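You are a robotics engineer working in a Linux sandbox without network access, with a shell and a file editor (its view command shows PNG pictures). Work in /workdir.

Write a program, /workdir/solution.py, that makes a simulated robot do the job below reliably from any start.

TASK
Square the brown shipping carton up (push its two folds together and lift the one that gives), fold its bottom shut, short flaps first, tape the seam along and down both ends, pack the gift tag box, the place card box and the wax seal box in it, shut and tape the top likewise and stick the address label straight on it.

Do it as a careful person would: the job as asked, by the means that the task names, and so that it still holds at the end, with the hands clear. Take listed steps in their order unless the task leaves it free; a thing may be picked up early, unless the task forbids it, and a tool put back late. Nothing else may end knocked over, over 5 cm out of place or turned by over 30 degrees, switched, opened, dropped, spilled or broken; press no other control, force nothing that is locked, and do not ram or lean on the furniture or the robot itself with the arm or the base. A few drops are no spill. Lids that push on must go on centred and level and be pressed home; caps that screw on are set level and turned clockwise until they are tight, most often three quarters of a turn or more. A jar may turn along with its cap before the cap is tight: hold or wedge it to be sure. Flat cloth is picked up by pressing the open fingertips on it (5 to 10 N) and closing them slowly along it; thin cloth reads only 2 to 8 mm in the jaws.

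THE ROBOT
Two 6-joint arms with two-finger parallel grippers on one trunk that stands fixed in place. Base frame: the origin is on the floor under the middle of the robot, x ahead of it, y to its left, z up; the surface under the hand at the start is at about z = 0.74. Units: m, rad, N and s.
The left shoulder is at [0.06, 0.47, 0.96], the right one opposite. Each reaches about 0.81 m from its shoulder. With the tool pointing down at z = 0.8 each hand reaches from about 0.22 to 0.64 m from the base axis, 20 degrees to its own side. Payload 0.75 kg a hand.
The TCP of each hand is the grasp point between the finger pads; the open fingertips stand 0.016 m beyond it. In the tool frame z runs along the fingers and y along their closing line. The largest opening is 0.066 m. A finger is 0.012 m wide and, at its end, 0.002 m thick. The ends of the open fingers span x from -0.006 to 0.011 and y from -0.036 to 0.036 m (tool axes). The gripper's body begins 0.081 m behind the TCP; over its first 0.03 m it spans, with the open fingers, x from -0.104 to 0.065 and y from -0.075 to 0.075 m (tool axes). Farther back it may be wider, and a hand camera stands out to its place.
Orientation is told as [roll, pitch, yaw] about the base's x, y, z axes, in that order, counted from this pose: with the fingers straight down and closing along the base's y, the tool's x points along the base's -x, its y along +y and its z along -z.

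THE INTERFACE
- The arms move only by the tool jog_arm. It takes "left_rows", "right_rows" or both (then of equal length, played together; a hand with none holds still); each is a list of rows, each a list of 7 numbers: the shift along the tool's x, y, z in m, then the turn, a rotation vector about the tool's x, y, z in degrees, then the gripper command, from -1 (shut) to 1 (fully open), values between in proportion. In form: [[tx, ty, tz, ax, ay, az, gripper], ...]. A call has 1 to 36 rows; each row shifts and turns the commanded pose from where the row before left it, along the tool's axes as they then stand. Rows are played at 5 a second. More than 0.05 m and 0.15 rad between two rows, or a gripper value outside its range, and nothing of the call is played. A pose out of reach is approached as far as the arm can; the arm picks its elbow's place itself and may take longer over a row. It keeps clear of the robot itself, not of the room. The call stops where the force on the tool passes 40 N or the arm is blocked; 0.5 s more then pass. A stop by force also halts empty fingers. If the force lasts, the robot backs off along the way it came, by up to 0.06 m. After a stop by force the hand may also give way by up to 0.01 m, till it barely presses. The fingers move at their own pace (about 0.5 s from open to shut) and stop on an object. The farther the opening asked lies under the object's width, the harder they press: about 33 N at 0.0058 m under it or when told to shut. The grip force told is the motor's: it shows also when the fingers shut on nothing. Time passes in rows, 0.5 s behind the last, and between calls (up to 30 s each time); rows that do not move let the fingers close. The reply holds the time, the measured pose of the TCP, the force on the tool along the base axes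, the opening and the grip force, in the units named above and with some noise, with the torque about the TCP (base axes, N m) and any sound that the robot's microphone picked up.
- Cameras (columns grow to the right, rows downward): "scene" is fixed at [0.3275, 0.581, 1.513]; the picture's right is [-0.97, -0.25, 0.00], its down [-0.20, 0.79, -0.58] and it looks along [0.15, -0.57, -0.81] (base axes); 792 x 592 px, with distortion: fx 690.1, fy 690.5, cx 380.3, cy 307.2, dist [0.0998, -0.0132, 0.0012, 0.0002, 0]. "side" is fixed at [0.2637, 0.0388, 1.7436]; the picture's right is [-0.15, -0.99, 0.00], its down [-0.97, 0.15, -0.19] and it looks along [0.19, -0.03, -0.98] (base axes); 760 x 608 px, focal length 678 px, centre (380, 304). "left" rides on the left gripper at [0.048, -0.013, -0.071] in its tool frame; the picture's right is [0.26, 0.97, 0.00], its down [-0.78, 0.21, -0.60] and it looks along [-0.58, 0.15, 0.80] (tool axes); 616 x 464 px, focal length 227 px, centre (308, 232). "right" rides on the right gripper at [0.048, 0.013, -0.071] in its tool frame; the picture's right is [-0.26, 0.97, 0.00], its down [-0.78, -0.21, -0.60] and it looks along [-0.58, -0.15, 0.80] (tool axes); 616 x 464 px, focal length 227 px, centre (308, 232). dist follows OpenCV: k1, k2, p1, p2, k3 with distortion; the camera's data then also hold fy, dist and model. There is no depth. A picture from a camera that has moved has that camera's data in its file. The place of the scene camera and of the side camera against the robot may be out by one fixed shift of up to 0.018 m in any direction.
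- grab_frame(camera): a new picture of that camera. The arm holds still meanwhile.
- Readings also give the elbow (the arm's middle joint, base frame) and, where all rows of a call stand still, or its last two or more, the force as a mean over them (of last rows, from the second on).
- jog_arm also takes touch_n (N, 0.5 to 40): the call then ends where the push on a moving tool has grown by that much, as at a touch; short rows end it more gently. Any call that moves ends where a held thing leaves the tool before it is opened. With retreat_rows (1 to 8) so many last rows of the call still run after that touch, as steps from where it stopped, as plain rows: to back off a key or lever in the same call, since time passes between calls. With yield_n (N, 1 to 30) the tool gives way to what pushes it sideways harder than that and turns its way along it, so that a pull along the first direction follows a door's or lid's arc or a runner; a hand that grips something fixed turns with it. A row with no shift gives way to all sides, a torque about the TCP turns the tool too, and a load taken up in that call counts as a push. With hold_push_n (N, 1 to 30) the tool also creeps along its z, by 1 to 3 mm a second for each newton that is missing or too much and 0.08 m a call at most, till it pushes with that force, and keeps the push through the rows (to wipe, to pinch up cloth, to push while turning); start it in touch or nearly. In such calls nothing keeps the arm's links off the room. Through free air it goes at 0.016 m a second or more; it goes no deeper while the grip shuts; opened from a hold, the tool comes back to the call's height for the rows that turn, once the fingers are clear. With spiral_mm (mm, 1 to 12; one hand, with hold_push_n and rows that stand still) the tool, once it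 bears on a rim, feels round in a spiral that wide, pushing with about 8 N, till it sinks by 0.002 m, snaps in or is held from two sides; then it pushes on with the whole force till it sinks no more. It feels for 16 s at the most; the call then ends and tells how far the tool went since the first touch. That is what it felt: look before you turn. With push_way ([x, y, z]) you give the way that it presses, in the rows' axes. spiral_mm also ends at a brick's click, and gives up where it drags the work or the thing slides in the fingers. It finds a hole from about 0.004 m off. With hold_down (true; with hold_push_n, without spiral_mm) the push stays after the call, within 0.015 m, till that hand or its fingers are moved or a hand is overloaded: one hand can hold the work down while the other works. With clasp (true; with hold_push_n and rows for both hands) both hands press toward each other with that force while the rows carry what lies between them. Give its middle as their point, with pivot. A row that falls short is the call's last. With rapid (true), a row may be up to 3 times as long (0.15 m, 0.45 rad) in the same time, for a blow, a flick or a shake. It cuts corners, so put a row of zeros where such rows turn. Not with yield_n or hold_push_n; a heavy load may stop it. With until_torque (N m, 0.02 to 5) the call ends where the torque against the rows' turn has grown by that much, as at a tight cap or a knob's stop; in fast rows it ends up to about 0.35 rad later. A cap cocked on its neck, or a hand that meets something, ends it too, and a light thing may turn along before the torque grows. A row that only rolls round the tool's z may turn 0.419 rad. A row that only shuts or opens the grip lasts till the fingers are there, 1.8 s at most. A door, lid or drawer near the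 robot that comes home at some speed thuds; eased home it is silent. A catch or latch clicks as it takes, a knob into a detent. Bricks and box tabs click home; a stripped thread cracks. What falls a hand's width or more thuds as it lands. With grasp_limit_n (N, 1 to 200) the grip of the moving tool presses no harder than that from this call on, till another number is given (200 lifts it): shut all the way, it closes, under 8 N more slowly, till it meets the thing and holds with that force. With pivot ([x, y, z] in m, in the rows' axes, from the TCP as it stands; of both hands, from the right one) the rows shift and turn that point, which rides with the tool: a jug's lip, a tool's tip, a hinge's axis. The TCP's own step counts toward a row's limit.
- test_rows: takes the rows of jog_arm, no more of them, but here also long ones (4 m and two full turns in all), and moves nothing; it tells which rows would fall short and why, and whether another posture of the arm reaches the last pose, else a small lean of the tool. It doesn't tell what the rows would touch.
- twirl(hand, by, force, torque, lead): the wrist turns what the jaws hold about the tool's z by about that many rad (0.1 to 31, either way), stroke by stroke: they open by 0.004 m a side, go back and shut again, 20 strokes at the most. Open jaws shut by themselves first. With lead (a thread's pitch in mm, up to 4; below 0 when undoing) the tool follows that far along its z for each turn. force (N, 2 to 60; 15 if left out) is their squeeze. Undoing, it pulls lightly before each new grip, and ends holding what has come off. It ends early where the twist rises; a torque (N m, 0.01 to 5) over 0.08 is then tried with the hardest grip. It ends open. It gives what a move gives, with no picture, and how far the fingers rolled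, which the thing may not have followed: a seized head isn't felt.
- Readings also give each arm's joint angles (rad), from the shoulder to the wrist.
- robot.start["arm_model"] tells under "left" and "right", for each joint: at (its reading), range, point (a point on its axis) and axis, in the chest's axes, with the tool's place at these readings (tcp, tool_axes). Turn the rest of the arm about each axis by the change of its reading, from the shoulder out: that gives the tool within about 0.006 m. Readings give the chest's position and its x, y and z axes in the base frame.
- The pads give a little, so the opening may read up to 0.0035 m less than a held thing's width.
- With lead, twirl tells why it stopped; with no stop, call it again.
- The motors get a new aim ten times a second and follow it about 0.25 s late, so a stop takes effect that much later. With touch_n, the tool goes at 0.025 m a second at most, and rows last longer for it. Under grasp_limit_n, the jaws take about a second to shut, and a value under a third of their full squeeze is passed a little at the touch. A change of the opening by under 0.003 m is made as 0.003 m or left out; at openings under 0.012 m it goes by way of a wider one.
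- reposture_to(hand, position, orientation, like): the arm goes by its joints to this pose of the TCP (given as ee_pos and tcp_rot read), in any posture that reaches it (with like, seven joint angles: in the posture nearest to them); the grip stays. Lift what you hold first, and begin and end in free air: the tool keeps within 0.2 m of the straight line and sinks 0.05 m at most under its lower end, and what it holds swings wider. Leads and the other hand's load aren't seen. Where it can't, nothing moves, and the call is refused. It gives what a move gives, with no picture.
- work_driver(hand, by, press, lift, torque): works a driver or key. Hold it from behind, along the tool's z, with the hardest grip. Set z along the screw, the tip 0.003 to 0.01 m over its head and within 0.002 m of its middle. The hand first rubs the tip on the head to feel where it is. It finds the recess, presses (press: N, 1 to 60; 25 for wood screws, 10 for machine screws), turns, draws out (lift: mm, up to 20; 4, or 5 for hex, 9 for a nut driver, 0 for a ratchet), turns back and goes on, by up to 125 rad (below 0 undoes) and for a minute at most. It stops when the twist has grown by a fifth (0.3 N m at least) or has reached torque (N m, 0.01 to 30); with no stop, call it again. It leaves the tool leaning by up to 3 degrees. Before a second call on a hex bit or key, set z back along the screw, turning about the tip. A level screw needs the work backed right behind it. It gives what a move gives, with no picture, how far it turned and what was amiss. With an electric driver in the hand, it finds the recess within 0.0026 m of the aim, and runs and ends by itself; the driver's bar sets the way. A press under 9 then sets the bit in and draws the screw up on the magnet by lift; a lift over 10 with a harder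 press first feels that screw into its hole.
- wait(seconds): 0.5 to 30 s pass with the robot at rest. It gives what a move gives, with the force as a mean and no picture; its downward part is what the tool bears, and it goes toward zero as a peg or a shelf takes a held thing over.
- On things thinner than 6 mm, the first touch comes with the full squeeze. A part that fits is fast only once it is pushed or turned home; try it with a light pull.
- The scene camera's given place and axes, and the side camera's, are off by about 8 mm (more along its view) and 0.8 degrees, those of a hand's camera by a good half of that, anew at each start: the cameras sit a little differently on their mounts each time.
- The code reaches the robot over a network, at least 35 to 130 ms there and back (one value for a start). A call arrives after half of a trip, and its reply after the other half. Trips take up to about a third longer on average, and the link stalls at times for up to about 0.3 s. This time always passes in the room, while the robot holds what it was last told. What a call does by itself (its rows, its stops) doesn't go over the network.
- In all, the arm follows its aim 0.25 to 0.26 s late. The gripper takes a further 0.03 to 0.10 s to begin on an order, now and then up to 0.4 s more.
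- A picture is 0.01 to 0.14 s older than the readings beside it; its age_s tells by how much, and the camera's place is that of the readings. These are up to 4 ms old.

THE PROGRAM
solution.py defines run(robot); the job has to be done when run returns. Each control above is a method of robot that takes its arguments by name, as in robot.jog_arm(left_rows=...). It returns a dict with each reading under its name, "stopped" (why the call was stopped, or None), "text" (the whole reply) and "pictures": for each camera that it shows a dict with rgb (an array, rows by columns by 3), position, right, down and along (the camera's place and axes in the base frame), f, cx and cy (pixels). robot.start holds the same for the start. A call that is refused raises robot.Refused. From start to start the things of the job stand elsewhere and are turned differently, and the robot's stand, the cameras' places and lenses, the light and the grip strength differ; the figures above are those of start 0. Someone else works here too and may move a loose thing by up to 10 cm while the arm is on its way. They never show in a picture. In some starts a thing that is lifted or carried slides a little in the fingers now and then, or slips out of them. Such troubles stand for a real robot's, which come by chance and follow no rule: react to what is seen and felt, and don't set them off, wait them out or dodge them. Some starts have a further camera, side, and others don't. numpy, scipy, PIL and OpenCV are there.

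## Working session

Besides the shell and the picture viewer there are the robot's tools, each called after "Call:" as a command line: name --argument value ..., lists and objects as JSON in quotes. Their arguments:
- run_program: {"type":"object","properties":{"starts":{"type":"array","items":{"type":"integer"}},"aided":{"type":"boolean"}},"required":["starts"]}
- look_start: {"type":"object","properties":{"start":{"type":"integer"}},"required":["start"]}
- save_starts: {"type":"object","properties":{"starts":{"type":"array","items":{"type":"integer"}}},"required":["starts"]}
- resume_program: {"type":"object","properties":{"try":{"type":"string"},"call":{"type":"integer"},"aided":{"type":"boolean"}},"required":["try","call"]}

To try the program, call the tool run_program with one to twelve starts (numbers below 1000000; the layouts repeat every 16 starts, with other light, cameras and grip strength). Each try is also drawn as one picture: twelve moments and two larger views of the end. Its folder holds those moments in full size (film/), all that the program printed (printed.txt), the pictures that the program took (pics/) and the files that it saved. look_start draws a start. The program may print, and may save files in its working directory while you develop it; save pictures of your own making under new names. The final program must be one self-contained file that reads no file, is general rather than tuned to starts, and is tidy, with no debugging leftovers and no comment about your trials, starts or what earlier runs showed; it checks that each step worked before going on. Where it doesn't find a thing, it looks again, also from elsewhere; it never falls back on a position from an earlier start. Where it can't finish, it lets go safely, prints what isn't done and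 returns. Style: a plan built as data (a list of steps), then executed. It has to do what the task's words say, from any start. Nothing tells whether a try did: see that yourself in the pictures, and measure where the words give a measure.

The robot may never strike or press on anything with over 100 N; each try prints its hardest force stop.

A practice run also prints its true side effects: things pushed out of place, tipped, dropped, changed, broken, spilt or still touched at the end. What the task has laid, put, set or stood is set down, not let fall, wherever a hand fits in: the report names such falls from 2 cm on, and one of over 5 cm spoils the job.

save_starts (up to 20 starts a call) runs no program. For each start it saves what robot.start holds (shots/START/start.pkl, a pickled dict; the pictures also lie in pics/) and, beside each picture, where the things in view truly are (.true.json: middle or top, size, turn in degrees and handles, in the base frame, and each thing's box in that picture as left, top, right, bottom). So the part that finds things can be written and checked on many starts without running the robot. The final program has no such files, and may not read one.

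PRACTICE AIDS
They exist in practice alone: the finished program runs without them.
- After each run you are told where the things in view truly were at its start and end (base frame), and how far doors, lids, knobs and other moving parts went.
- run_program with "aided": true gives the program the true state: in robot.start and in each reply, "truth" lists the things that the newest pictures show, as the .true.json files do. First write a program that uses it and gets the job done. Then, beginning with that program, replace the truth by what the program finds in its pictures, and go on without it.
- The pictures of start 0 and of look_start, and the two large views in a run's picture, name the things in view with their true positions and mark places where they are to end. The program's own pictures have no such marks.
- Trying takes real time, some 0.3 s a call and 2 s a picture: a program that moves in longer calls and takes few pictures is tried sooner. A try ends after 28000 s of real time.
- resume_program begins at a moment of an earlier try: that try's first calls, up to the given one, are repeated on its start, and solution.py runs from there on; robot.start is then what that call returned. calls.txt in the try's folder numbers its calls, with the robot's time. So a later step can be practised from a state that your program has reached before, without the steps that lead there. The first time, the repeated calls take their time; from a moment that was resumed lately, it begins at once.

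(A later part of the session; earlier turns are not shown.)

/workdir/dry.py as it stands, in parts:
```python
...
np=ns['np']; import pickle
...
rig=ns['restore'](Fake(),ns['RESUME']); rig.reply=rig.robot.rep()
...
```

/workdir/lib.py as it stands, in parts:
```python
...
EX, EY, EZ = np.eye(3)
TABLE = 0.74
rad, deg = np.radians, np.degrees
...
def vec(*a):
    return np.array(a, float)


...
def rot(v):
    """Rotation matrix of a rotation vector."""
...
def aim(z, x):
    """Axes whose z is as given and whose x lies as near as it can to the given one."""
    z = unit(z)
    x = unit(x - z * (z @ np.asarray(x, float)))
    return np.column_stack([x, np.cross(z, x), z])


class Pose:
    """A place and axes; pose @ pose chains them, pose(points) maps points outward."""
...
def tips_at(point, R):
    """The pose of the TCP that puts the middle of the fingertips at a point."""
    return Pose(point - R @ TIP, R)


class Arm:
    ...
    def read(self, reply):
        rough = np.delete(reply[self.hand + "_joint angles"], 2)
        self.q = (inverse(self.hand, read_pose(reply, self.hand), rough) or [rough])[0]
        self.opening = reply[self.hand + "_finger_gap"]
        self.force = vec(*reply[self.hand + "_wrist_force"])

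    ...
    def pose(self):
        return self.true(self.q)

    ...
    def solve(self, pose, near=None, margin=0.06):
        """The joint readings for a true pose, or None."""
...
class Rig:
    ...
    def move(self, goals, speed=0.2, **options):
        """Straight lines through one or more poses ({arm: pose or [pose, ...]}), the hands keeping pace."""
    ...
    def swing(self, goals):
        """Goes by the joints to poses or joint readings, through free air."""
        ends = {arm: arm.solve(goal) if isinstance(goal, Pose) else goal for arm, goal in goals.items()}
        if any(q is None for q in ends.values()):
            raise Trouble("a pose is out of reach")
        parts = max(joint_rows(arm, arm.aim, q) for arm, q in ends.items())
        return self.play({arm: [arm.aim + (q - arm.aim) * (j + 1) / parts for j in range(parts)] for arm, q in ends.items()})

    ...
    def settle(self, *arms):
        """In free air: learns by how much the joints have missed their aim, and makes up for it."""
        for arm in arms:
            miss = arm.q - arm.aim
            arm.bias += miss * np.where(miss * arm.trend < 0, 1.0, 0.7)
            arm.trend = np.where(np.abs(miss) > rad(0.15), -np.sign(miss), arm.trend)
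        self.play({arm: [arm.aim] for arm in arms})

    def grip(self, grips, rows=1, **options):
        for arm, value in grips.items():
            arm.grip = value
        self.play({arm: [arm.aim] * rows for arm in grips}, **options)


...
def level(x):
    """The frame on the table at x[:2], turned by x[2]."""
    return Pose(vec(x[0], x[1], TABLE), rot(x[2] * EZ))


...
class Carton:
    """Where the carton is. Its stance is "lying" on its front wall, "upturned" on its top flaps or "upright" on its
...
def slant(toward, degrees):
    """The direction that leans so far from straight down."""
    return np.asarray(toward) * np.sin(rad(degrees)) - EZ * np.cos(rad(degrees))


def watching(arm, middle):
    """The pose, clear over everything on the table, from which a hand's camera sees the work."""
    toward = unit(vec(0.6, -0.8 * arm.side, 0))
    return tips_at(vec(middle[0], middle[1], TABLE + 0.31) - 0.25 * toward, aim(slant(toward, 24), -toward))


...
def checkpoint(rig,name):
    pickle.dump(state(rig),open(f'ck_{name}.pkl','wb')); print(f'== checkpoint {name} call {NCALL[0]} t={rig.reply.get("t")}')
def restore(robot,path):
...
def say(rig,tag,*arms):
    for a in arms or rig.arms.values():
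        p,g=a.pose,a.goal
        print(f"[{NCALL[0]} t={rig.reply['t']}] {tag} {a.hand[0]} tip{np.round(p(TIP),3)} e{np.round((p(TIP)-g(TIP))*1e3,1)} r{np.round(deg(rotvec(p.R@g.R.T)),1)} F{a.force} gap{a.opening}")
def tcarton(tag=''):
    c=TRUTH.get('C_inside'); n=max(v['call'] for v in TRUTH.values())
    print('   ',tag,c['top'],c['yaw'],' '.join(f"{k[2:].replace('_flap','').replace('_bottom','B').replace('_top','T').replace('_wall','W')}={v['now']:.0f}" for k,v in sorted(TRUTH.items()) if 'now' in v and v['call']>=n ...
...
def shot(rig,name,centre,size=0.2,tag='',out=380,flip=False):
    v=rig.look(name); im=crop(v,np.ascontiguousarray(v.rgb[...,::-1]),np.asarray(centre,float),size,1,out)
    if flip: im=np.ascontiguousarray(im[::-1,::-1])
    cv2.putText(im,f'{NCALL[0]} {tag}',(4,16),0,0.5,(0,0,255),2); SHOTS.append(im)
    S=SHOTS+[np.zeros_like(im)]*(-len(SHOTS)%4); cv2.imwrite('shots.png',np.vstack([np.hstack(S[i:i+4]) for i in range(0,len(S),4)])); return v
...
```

Call:
resume_program --try "053_start15" --call 268 --aided true

```text
start 15: the program ran to its end; ended at 399 s after 16 calls; force stops 0; side effects: none; picture: runs/054_start15/film.png
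truly, at the start (base frame, m): brown shipping carton middle [0.482, 0.034, 0.742], turned -87.0 degrees; gift tag box middle [0.605, -0.354, 0.764], turned -165.0 degrees; brown shipping carton inside top [0.443, 0.032, 0.818], turned -87.0 degrees; place card box middle [0.462, -0.381, 0.763], turned -165.0 degrees; wax seal box middle [0.513, -0.29, 0.766], turned -165.0 degrees; address label middle [0.383, 0.266, 0.815], turned -103.0 degrees; brown shipping carton left bottom flap middle [0.401, 0.06, 0.748], turned to 0.0 degrees (shut 90.0, open 0.0); brown shipping carton front bottom flap middle [0.399, 0.029, 0.742], turned to 0.0 degrees (shut 90.0, open 0.0); brown shipping carton left wall middle [0.481, 0.064, 0.748], turned to 2.0 degrees (shut 90.0, open 0.0); label feeder middle [0.427, 0.256, 0.777], turned -103.0 degrees; brown shipping carton back bottom flap middle [0.406, -0.12, 0.751], turned to 0.0 degrees (shut 90.0, open 0.0); brown shipping carton left top flap middle [0.561, 0.068, 0.748], turned to 0.0 degrees (shut 90.0, open 0.0); brown shipping carton front top flap middle [0.566, 0.038, 0.742], turned to 0.0 degrees (shut 90.0, open 0.0); brown shipping carton back wall middle [0.49, -0.116, 0.751], turned to 178.0 degrees (shut 90.0, open 0.0); brown shipping carton back top flap middle [0.574, -0.112, 0.751], turned to 0.0 degrees (shut 90.0, open 0.0); red tape gun middle [0.58, 0.33, 0.769], turned -90.0 degrees
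truly, at the end (base frame, m): brown shipping carton middle [0.507, -0.013, 0.787], turned -129.0 degrees; gift tag box middle [0.605, -0.354, 0.764], turned -165.0 degrees; brown shipping carton inside top [0.448, 0.035, 0.748], turned -129.0 degrees; place card box middle [0.462, -0.381, 0.763], turned -165.0 degrees; wax seal box middle [0.511, -0.267, 0.766], turned -166.0 degrees; address label middle [0.383, 0.266, 0.815], turned -103.0 degrees; brown shipping carton back top flap middle [0.383, 0.08, 0.871], turned to -1.3 degrees (shut 90.0, open 0.0); brown shipping carton right top flap middle [0.372, -0.059, 0.866], turned to -16.4 degrees (shut 90.0, open 0.0); brown shipping carton back wall middle [0.384, 0.079, 0.787], turned to 92.6 degrees (shut 90.0, open 0.0); brown shipping carton right wall middle [0.378, -0.05, 0.787], turned to 87.4 degrees (shut 90.0, open 0.0); brown shipping carton left top flap middle [0.514, 0.116, 0.867], turned to -1.3 degrees (shut 90.0, open 0.0); label feeder middle [0.427, 0.256, 0.777], turned -103.0 degrees; brown shipping carton front top flap middle [0.508, -0.014, 0.871], turned to -1.0 degrees (shut 90.0, open 0.0); brown shipping carton left wall middle [0.513, 0.116, 0.787], turned to 87.4 degrees (shut 90.0, open 0.0); brown shipping carton back bottom flap middle [0.414, 0.055, 0.742], turned to 90.3 degrees (shut 90.0, open 0.0); brown shipping carton right bottom flap middle [0.401, -0.019, 0.746], turned to 90.0 degrees (shut 90.0, open 0.0)
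truly, parts that move: brown shipping carton left bottom flap turns from 90 (shut) to 0 (open) degrees: 0 at the start, 0 to 91.2 on the way, 90 at the end; brown shipping carton front bottom flap turns from 90 (shut) to 0 (open) degrees: 0 at the start, 0 to 90 on the way, 90 at the end; brown shipping carton left wall turns from 90 (shut) to 0 (open) degrees: 2 at the start, 2 to 87.4 on the way, 87.4 at the end; brown shipping carton back bottom flap turns from 90 (shut) to 0 (open) degrees: 0 at the start, 0 to 90.3 on the way, 90.3 at the end; brown shipping carton left top flap turns from 90 (shut) to 0 (open) degrees: 0 at the start, -13.8 to 0.2 on the way, -1.3 at the end; brown shipping carton front top flap turns from 90 (shut) to 0 (open) degrees: 0 at the start, -8.9 to 0.7 on the way, -1 at the end; brown shipping carton back wall turns from 90 (shut) to 0 (open) degrees: 178 at the start, 92.6 to 178 on the way, 92.6 at the end; brown shipping carton back top flap turns from 90 (shut) to 0 (open) degrees: 0 at the start, -6.7 to 1.3 on the way, -1.3 at the end
```

```bash
cd /workdir; ./last
```

```text
## runs/054_start15
   clr above LR 22 Lc 65 Rc 65  qL [41. 33. 68. 23. 54. 47.] qR [49. 28. 77. 26. 61. 20.]
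   clr in LR 22 Lc 15 Rc 15  qL [41. 36. 73. 25. 47. 43.] qR [49. 31. 82. 29. 55. 15.]
[272 t=383.1] th-20 l tip[0.495 0.025 0.89 ] e[-4.9 -3.3  0.3] r[ 0.1  0.3 -0.6] F[-14.5   8.8   1.5] gap0.0
[272 t=383.1] th-20 r tip[ 0.33  -0.017  0.889] e[ 4.6 -0.9 -0.8] r[-0.1 -0.  -0.5] F[11.4  9.6 -1.8] gap0.0
     [0.407, 0.01, 0.748] -76.0 backB=90 backT=-5 backW=93 frontB=90 frontT=-9 leftB=90 leftT=0 leftW=87 rightB=90 rightT=-2 rightW=87
[274 t=385.0] th-45 l tip[0.522 0.036 0.878] e[ 0.2  1.5 -0.4] r[-0.  -0.1 -0. ] F[-15.6   8.3   3.3] gap0.0
[274 t=385.0] th-45 r tip[ 0.309 -0.021  0.887] e[5.5 0.7 8.6] r[ 0.7 -0.4 -1.1] F[9.  7.4 6.1] gap0.0
     [0.42, 0.02, 0.748] -122.0 backB=90 backT=-7 backW=93 frontB=90 frontT=-5 leftB=90 leftT=-3 leftW=87 rightB=90 rightT=-10 rightW=87
[276 t=386.6] th-65 l tip[0.531 0.032 0.869] e[-4.2 -6.   5.8] r[-0.4 -0.8 -0.9] F[-15.5   7.8   8.8] gap0.0
[276 t=386.6] th-65 r tip[ 0.294 -0.025  0.871] e[ 4.3 -0.5  7.8] r[ 0.7 -0.8 -0.2] F[4.1 1.8 7.9] gap0.0
     [0.424, 0.019, 0.748] -127.0 backT=-1 backW=93 frontB=90 frontT=-7 leftB=90 leftT=-14 leftW=87 rightB=90 rightT=-32 rightW=87
[278 t=393.5] held l tip[0.531 0.031 0.869] e[-3.8 -6.2  5.7] r[-0.5 -0.7 -0.9] F[-11.9   5.1   8.3] gap0.0
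[278 t=393.5] held r tip[ 0.292 -0.025  0.869] e[ 1.8 -0.4  5.6] r[ 0.5 -0.6 -0. ] F[1.8 0.1 5.9] gap0.0
     [0.424, 0.019, 0.748] -127.0 backT=-1 backW=93 frontB=90 frontT=-7 leftB=90 leftT=-14 leftW=87 rightB=90 rightT=-34 rightW=87
     [0.424, 0.019, 0.748] -127.0 backB=90 backT=-1 backW=93 frontB=90 frontT=-1 leftB=90 leftT=-1 leftW=87 rightB=90 rightT=-16 rightW=87
     [0.448, 0.035, 0.748] -129.0 backB=90 backT=-1 backW=93 frontT=-1 leftT=-1 leftW=87 rightB=90 rightT=-16 rightW=87
upright [0.4031 0.0138] [-70.5  93.  -10.8   0.7 -42.3  -0.2] 0.06993865030674846
== checkpoint spread call 284 t=398.2
```

View /workdir/v/s.png

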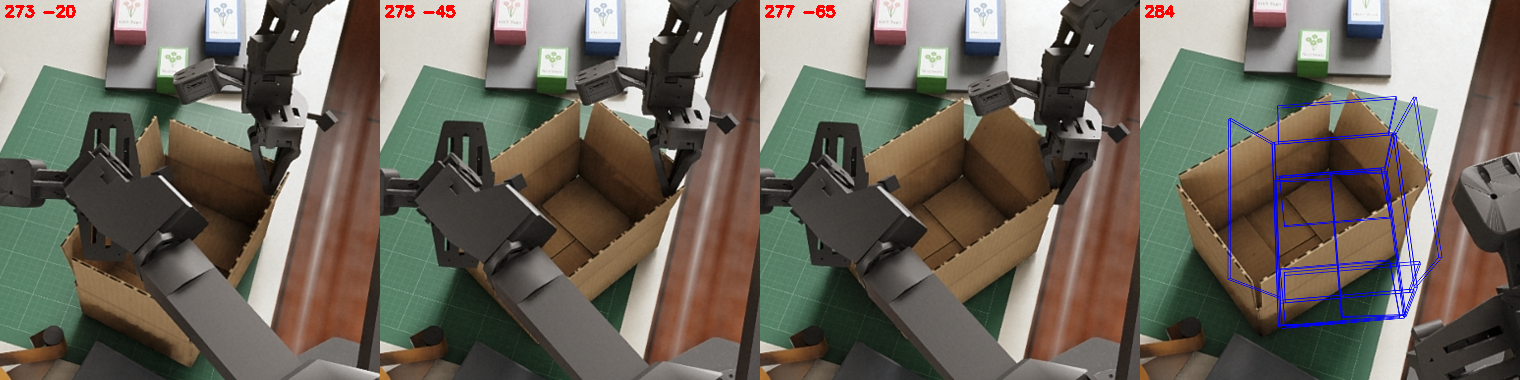

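```bash
cd /workdir; cat > e.py <<'EOF'
RESUME='/workdir/runs/053_start15/ck_upright.pkl'
def main(rig):
    L,R=rig.left,rig.right
    c=Carton('upright',rig.cx); off=vec(0.0055,-0.003,0)
    for name,ub,sig in (('gift_tag_box',0.056,18),('place_card_box',-0.054,-18),('wax_seal_box',0,0)):
        t=TRUTH[name]; size=vec(*t['size']); yaw=rad(t['yaw']); g=26
        wb=0.075-0.008-size[1]/2; d=0.042-wb
        hold=tips_at(vec(0,d,size[2]/2-0.012),aim(slant(EY,g),-EY))
        opts=[Pose(vec(*t['centre'])+off,rot((yaw+k*np.pi)*EZ))@hold for k in (0,1)]
        opts=[(P,R.solve(P,vec(0,0,0,0,1.3,0))) for P in opts]; print([None if q is None else np.round(deg(q)) for _,q in opts])
        P,q=max([o for o in opts if o[1] is not None],key=lambda o:o[1][2]+0.3*o[1][4])
        R.grip=1
        rig.swing({R:R.solve(P+0.12*EZ,q)}); rig.move({R:P+0.03*EZ}); rig.settle(R); rig.move({R:P},0.08); say(rig,'at',R)
        rig.grip({R:-1},6,grasp_limit_n=12); say(rig,'grip',R); print(rig.reply['right_grip_force'])
        rig.move({R:P+0.2*EZ})
        def put(ub,sig,h,dw=0):
            s=rad(sig); zc=0.7475+size[0]/2*abs(np.sin(s))+size[2]/2*np.cos(s)-TABLE+h
            return c.level@Pose(vec(ub,wb+dw,zc),rot(-s*EY))@hold
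        rig.swing({R:R.solve(put(ub*0.6,sig,0.18),vec(0,0,0,0,1.3,0))})
        rig.move({R:put(ub*0.6,sig,0.07)},0.15); rig.settle(R); say(rig,'in',R); shot(rig,'side',c.level.p+0.1*EZ,0.4,'in')
        rig.move({R:put(ub,sig,0.03)},0.06); say(rig,'30',R); tcarton()
        for h in (0.02,0.01,0.002):
            rig.move({R:put(ub,sig,h)},0.04); say(rig,f'{h}',R); tcarton()
        shot(rig,'scene',c.level.p+0.1*EZ,0.4,'down'); shot(rig,'right',R.pose.p,0.2,'down',flip=True); print(TRUTH[name])
        rig.grip({R:min(1,(size[0]+0.008-0.002)/0.032-1)},3); say(rig,'open',R)
        rig.move({R:[put(ub*0.8,sig,0.03),put(ub*0.6,sig,0.07),put(ub*0.6,sig,0.16)]},0.1)
        rig.swing({R:watching(R,c.level.p)})
        shot(rig,'side',c.level.p+0.05*EZ,0.3,'out'); print(TRUTH[name]); tcarton()
    checkpoint(rig,'packed')
EOF
./mk e.py && python3 dry.py -v | grep -E "array|dry|Trouble|Error"
```

```text
[array([ 21.,  57.,  55., -31.,  73., 102.]), array([   6.,   59.,   51.,   22.,   77., -109.])]
    raise Trouble("a pose is out of reach")
Trouble: a pose is out of reach
```

```bash
cd /workdir; python3 - <<'EOF'
s=open('e.py').read()
s=s.replace("R.solve(P+0.12*EZ,q)","R.solve(P+vec(-0.03,0,0.12),q)").replace("rig.move({R:P+0.2*EZ})","rig.move({R:[P+0.04*EZ,P+vec(-0.09,0,0.2)]})")
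open('e.py','w').write(s)
EOF
./mk e.py && python3 dry.py -v | grep -E "array|dry|Trouble|Error"
```

```text
[array([ 21.,  57.,  55., -31.,  73., 102.]), array([   6.,   59.,   51.,   22.,   77., -109.])]
    raise Trouble("a pose is out of reach")
Trouble: a pose is out of reach
```

```bash
cd /workdir; python3 dry.py; python3 - <<'EOF'
from lib import *
rig=restore(None,'/workdir/runs/053_start15/ck_upright.pkl'); R=rig.right
c=Carton('upright',rig.cx)
for ub,sig in ((0.056,18),(-0.054,-18),(0,0)):
  for h in (0,0.07,0.12,0.18):
    size=vec(0.05,0.085,0.032); wb=0.075-0.008-size[1]/2; d=0.042-wb
    hold=tips_at(vec(0,d,size[2]/2-0.012),aim(slant(EY,26),-EY))
    P=c.level@Pose(vec(ub,wb,0.03+h),rot(-rad(sig)*EY))@hold; q=R.solve(P,vec(0,0,0,0,1.3,0))
    print(ub,h,None if q is None else np.round(deg(q)),np.round(P((0,0,-0.2)),3))
EOF
```

```text
         ~~~~~~~~~~^^^^^
  File "solution.py", line 991, in main
    rig.swing({R:R.solve(put(ub*0.6,sig,0.18),vec(0,0,0,0,1.3,0))})
    ~~~~~~~~~^^^^^^^^^^^^^^^^^^^^^^^^^^^^^^^^^^^^^^^^^^^^^^^^^^^^^^
  File "solution.py", line 487, in swing
    raise Trouble("a pose is out of reach")
Trouble: a pose is out of reach

0.056 0 [ 59.  57.  56. -38.  64.  52.] [0.364 0.    0.96 ]
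0.056 0.07 [ 59.  51.  53. -36.  71.  47.] [0.364 0.    1.03 ]
0.056 0.12 [ 59.  48.  49. -35.  77.  43.] [0.364 0.    1.08 ]
0.056 0.18 [ 59.  48.  38. -34.  87.  37.] [0.364 0.    1.14 ]
-0.054 0 [ 58.  55.  60. -13.  36.  51.] [ 0.367 -0.013  0.96 ]
-0.054 0.07 [ 58.  49.  58. -12.  44.  49.] [ 0.367 -0.013  1.03 ]
-0.054 0.12 [ 58.  46.  54. -11.  51.  48.] [ 0.367 -0.013  1.08 ]
-0.054 0.18 [ 58.  44.  45. -10.  61.  46.] [ 0.367 -0.013  1.14 ]
0 0 [ 58.  55.  58. -27.  51.  53.] [ 0.365 -0.006  0.97 ]
0 0.07 [ 58.  49.  55. -25.  59.  49.] [ 0.365 -0.006  1.04 ]
0 0.12 [ 58.  47.  50. -23.  66.  47.] [ 0.365 -0.006  1.09 ]
0 0.18 [ 58.  46.  39. -22.  77.  43.] [ 0.365 -0.006  1.15 ]
```

```bash
cd /workdir; python3 - <<'EOF'
s=open('e.py').read()
s=s.replace("R.solve(put(ub*0.6,sig,0.18),vec(0,0,0,0,1.3,0))","R.solve(put(0,-12,0.185),vec(0,0,0,0,1.3,0))").replace("rig.move({R:put(ub*0.6,sig,0.07)},0.15)","rig.move({R:[put(0,-8,0.12),put(ub*0.6,sig,0.06)]},0.15)").replace("put(ub*0.6,sig,0.07),put(ub*0.6,sig,0.16)]","put(ub*0.6,sig,0.06),put(0,-8,0.12),put(0,-12,0.17)]")
open('e.py','w').write(s)
EOF
./mk e.py && python3 dry.py -v | grep -E "array|dry|Trouble|Error"
```

```text
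[array([ 21.,  57.,  55., -31.,  73., 102.]), array([   6.,   59.,   51.,   22.,   77., -109.])]
[array([ 23.,  33., 104., -38.,  52., 118.]), array([   5.,   33.,  103.,   28.,   55., -124.])]
[array([ 35.,  47.,  73., -30.,  71., 119.]), array([  16.,   42.,   83.,   27.,   59., -109.])]
dry ok, t= 79.59999999999998
```

Call:
resume_program --try "053_start15" --call 268 --aided true

```text
start 15: the program ran to its end; ended at 466 s after 60 calls; force stops 0; side effects: none; picture: runs/055_start15/film.png
truly, at the start (base frame, m): brown shipping carton middle [0.482, 0.034, 0.742], turned -87.0 degrees; gift tag box middle [0.605, -0.354, 0.764], turned -165.0 degrees; brown shipping carton inside top [0.443, 0.032, 0.818], turned -87.0 degrees; place card box middle [0.462, -0.381, 0.763], turned -165.0 degrees; wax seal box middle [0.513, -0.29, 0.766], turned -165.0 degrees; address label middle [0.383, 0.266, 0.815], turned -103.0 degrees; brown shipping carton left bottom flap middle [0.401, 0.06, 0.748], turned to 0.0 degrees (shut 90.0, open 0.0); brown shipping carton front bottom flap middle [0.399, 0.029, 0.742], turned to 0.0 degrees (shut 90.0, open 0.0); brown shipping carton left wall middle [0.481, 0.064, 0.748], turned to 2.0 degrees (shut 90.0, open 0.0); label feeder middle [0.427, 0.256, 0.777], turned -103.0 degrees; brown shipping carton back bottom flap middle [0.406, -0.12, 0.751], turned to 0.0 degrees (shut 90.0, open 0.0); brown shipping carton left top flap middle [0.561, 0.068, 0.748], turned to 0.0 degrees (shut 90.0, open 0.0); brown shipping carton front top flap middle [0.566, 0.038, 0.742], turned to 0.0 degrees (shut 90.0, open 0.0); brown shipping carton back wall middle [0.49, -0.116, 0.751], turned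 to 178.0 degrees (shut 90.0, open 0.0); brown shipping carton back top flap middle [0.574, -0.112, 0.751], turned to 0.0 degrees (shut 90.0, open 0.0); red tape gun middle [0.58, 0.33, 0.769], turned -90.0 degrees
truly, at the end (base frame, m): brown shipping carton middle [0.482, 0.028, 0.787], turned -76.0 degrees; gift tag box middle [0.443, -0.046, 0.763], turned -77.0 degrees; brown shipping carton inside top [0.407, 0.009, 0.748], turned -76.0 degrees; place card box middle [0.406, 0.069, 0.762], turned -76.0 degrees; wax seal box middle [0.445, 0.015, 0.761], turned 105.0 degrees; address label middle [0.383, 0.266, 0.815], turned -103.0 degrees; brown shipping carton left top flap middle [0.381, 0.109, 0.867], turned to 0.2 degrees (shut 90.0, open 0.0); brown shipping carton back top flap middle [0.335, -0.016, 0.871], turned to 1.3 degrees (shut 90.0, open 0.0); brown shipping carton right top flap middle [0.434, -0.098, 0.867], turned to 0.0 degrees (shut 90.0, open 0.0); brown shipping carton left wall middle [0.381, 0.109, 0.787], turned to 87.4 degrees (shut 90.0, open 0.0); label feeder middle [0.427, 0.256, 0.777], turned -103.0 degrees; brown shipping carton back wall middle [0.334, -0.016, 0.787], turned to 92.6 degrees (shut 90.0, open 0.0); brown shipping carton right wall middle [0.434, -0.098, 0.787], turned to 87.4 degrees (shut 90.0, open 0.0); brown shipping carton front top flap middle [0.482, 0.028, 0.871], turned to -1.4 degrees (shut 90.0, open 0.0); brown shipping carton left bottom flap middle [0.392, 0.073, 0.746], turned to 89.9 degrees (shut 90.0, open 0.0); brown shipping carton right bottom flap middle [0.423, -0.061, 0.746], turned to 89.9 degrees (shut 90.0, open 0.0)
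truly, parts that move: brown shipping carton left bottom flap turns from 90 (shut) to 0 (open) degrees: 0 at the start, 0 to 90 on the way, 89.9 at the end; brown shipping carton front bottom flap turns from 90 (shut) to 0 (open) degrees: 0 at the start, 0 to 90 on the way, 90 at the end; brown shipping carton left wall turns from 90 (shut) to 0 (open) degrees: 2 at the start, 2 to 87.4 on the way, 87.4 at the end; brown shipping carton back bottom flap turns from 90 (shut) to 0 (open) degrees: 0 at the start, 0 to 90.3 on the way, 90.2 at the end; brown shipping carton left top flap turns from 90 (shut) to 0 (open) degrees: 0 at the start, 0 to 0.2 on the way, 0.2 at the end; brown shipping carton front top flap turns from 90 (shut) to 0 (open) degrees: 0 at the start, -1.4 to 0 on the way, -1.4 at the end; brown shipping carton back wall turns from 90 (shut) to 0 (open) degrees: 178 at the start, 92.6 to 178 on the way, 92.6 at the end; brown shipping carton back top flap turns from 90 (shut) to 0 (open) degrees: 0 at the start, 0 to 1.3 on the way, 1.3 at the end
```

```bash
cd /workdir; ./last
```

```text
## runs/055_start15
[array([ 21.,  57.,  55., -31.,  73., 102.]), array([   6.,   59.,   51.,   22.,   77., -109.])]
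[272 t=384.1] at r tip[ 0.614 -0.374  0.768] e[-1.  -0.6 -0.1] r[-0.2  0.2  0.3] F[0.5 1.7 3.4] gap0.066
[273 t=387.1] grip r tip[ 0.613 -0.376  0.764] e[-2.3 -1.6 -3.7] r[-0.2  0.6  0.2] F[-3.4  0.2  2.5] gap0.0493
9.8
[277 t=395.4] in r tip[ 0.461 -0.016  0.829] e[-0.3 -1.2 -4.8] r[-0.4 -0.1 -0.2] F[11.4 19.9 -4.3] gap0.0493
[279 t=397.1] 30 r tip[ 0.465 -0.038  0.8  ] e[-1.8 -1.5 -3.8] r[-0.3 -0.1  0.1] F[10.  17.4 -5.4] gap0.0493
     [0.407, 0.01, 0.748] -76.0 backB=90 backT=1 backW=93 frontB=90 frontT=-1 leftB=90 leftT=0 leftW=87 rightB=90 rightT=0 rightW=87
[280 t=398.1] 0.02 r tip[ 0.465 -0.037  0.793] e[-1.6 -0.7 -1.5] r[-0.2 -0.1  0. ] F[-0.5 -1.6  3. ] gap0.0493
     [0.407, 0.01, 0.748] -76.0 backB=90 backT=1 backW=93 frontB=90 frontT=-1 leftB=90 leftW=87 rightB=90 rightT=0 rightW=87
[281 t=399.1] 0.01 r tip[ 0.465 -0.037  0.782] e[-1.7 -0.8 -1.8] r[-0.3 -0.1 -0.1] F[-0.4 -1.2  2.7] gap0.0493
     [0.407, 0.01, 0.748] -76.0 backB=90 backT=1 backW=93 frontB=90 frontT=-1 leftB=90 leftW=87 rightB=90 rightT=0 rightW=87
[282 t=400.1] 0.002 r tip[ 0.467 -0.036  0.777] e[-0.3  0.5  0.9] r[ 0.3 -0.5 -0.3] F[1.5 2.5 3.4] gap0.0493
     [0.407, 0.01, 0.748] -76.0 backB=90 backT=1 backW=93 frontB=90 frontT=-1 leftB=90 leftW=87 rightB=90 rightT=0 rightW=87
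{'name': 'gift tag box', 'centre': [0.441, -0.04, 0.777], 'size': [0.05, 0.085, 0.032], 'yaw': -78.0, 'tilt': 17, 'foot_top_z': [0.753, 0.8], 'call': 284}
[285 t=401.9] open r tip[ 0.467 -0.035  0.777] e[-0.   0.9  0.6] r[ 0.5 -0.6 -0.3] F[-3.2 -4.1  4.5] gap0.0583
{'name': 'gift tag box', 'centre': [0.443, -0.044, 0.763], 'size': [0.05, 0.085, 0.032], 'yaw': -77.0, 'tilt': 0, 'foot_top_z': [0.747, 0.779], 'call': 288}
     [0.407, 0.01, 0.748] -76.0 backT=1 backW=93 frontT=-1 leftB=90 leftT=0 leftW=87 rightB=90 rightT=0 rightW=87
[array([ 23.,  33., 104., -38.,  52., 118.]), array([   5.,   33.,  103.,   28.,   55., -124.])]
[292 t=415.4] at r tip[ 0.473 -0.409  0.765] e[-0.8 -1.1 -1.4] r[ 0.1 -0.1  0. ] F[1.5 1.1 2.5] gap0.066
[293 t=418.1] grip r tip[ 0.472 -0.409  0.763] e[-1.9 -1.2 -2.7] r[0.1 0.  0.1] F[0.7 1.4 5.3] gap0.0536
9.5
[297 t=425.6] in r tip[0.444 0.049 0.829] e[-1.4  1.3 -3.9] r[ 0.2  0.4 -0. ] F[10.  12.5 -5.6] gap0.0533
[299 t=427.2] 30 r tip[0.441 0.071 0.805] e[0.9 2.5 1.8] r[0.7 0.  0.1] F[ -7.2 -13.4   0.3] gap0.0533
     [0.407, 0.01, 0.748] -76.0 backB=90 backT=1 backW=93 frontB=90 frontT=-1 leftB=90 leftT=0 leftW=87 rightB=90 rightT=0 rightW=87
[300 t=428.3] 0.02 r tip[0.441 0.069 0.794] e[0.6 1.1 1.1] r[ 0.5 -0.3 -0.2] F[1.6 1.1 3.3] gap0.0533
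     [0.407, 0.01, 0.748] -76.0 backB=90 backT=1 backW=93 frontB=90 frontT=-1 leftB=90 leftT=0 leftW=87 rightB=90 rightW=87
[301 t=429.4] 0.01 r tip[0.439 0.068 0.781] e[-1.3 -0.4 -2.1] r[ 0.2  0.1 -0.1] F[-2.1 -2.   1.7] gap0.0533
     [0.407, 0.01, 0.748] -76.0 backB=90 backT=1 backW=93 frontB=90 frontT=-1 leftB=90 leftT=0 leftW=87 rightB=90 rightW=87
[302 t=430.3] 0.002 r tip[0.44  0.069 0.778] e[-0.3  0.7  2.9] r[ 0.7 -0.2 -0.1] F[ 0.7 -0.2  3.8] gap0.0533
     [0.407, 0.01, 0.748] -76.0 backB=90 backT=1 backW=93 frontB=90 frontT=-1 leftB=90 leftT=0 leftW=87 rightB=90 rightW=87
{'name': 'place card box', 'centre': [0.408, 0.062, 0.777], 'size': [0.054, 0.1, 0.03], 'yaw': -77.0, 'tilt': 18, 'foot_top_z': [0.754, 0.8], 'call': 304}
[305 t=432.0] open r tip[0.441 0.069 0.778] e[0.3 0.6 2.7] r[ 0.6 -0.4  0.2] F[-0.6  0.6  5.5] gap0.0614
{'name': 'place card box', 'centre': [0.406, 0.07, 0.762], 'size': [0.054, 0.1, 0.03], 'yaw': -76.0, 'tilt': 0, 'foot_top_z': [0.747, 0.777], 'call': 308}
     [0.407, 0.01, 0.748] -76.0 backT=1 backW=93 frontT=-1 leftB=90 leftT=0 leftW=87 rightB=90 rightT=0 rightW=87
[array([ 35.,  47.,  73., -30.,  71., 119.]), array([  16.,   42.,   83.,   27.,   59., -109.])]
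[312 t=442.6] at r tip[ 0.515 -0.265  0.772] e[-0.3  0.4 -0.3] r[ 0.1  0.1 -0.2] F[ 1.2 -0.8  3.4] gap0.066
[313 t=446.1] grip r tip[ 0.515 -0.266  0.769] e[-0.2 -0.9 -2.7] r[ 0.   0.2 -0.2] F[-4.4 -1.   2.7] gap0.044
9.6
[317 t=453.8] in r tip[0.455 0.018 0.833] e[2.1 0.7 1.4] r[ 0.3 -0.2 -0.2] F[-2.7 -5.7  0.8] gap0.044
[319 t=455.4] 30 r tip[0.453 0.017 0.801] e[-0.6 -0.2 -0.4] r[-0.4  0.2  0.1] F[0.4 0.9 2.8] gap0.044
     [0.407, 0.01, 0.748] -76.0 backB=90 backT=1 backW=93 frontB=90 frontT=-1 leftB=90 leftT=0 leftW=87 rightB=90 rightT=0 rightW=87
[320 t=456.4] 0.02 r tip[0.452 0.017 0.791] e[-0.9 -0.3 -0.2] r[-0.3  0.1 -0.1] F[2.  1.9 2.9] gap0.044
     [0.407, 0.01, 0.748] -76.0 backB=90 backW=93 frontB=90 frontT=-1 leftB=90 leftT=0 leftW=87 rightB=90 rightT=0 rightW=87
[321 t=457.5] 0.01 r tip[0.452 0.016 0.78 ] e[-1.2 -0.9 -1.4] r[-0.6  0.3 -0.1] F[-1.5 -1.8  3.1] gap0.044
     [0.407, 0.01, 0.748] -76.0 backB=90 backW=93 frontB=90 frontT=-1 leftB=90 leftT=0 leftW=87 rightB=90 rightT=0 rightW=87
[322 t=458.3] 0.002 r tip[0.452 0.016 0.772] e[-0.8 -1.  -1.9] r[-0.6  0.2 -0.2] F[-2.1 -2.6  3.8] gap0.044
     [0.407, 0.01, 0.748] -76.0 backB=90 backW=93 frontB=90 frontT=-1 leftB=90 leftT=0 leftW=87 rightB=90 rightT=0 rightW=87
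{'name': 'wax seal box', 'centre': [0.445, 0.015, 0.768], 'size': [0.045, 0.06, 0.036], 'yaw': 104.0, 'tilt': 1, 'foot_top_z': [0.75, 0.787], 'call': 324}
[325 t=460.2] open r tip[0.452 0.016 0.771] e[-1.2 -0.6 -2.3] r[-0.6  0.1 -0.1] F[-1.9 -1.4  2.3] gap0.053
{'name': 'wax seal box', 'centre': [0.445, 0.015, 0.761], 'size': [0.045, 0.06, 0.036], 'yaw': 105.0, 'tilt': 0, 'foot_top_z': [0.743, 0.779], 'call': 328}
     [0.407, 0.009, 0.748] -76.0 backT=1 backW=93 frontT=-1 leftB=90 leftT=0 leftW=87 rightB=90 rightT=0 rightW=87
== checkpoint packed call 328 t=465.4
```

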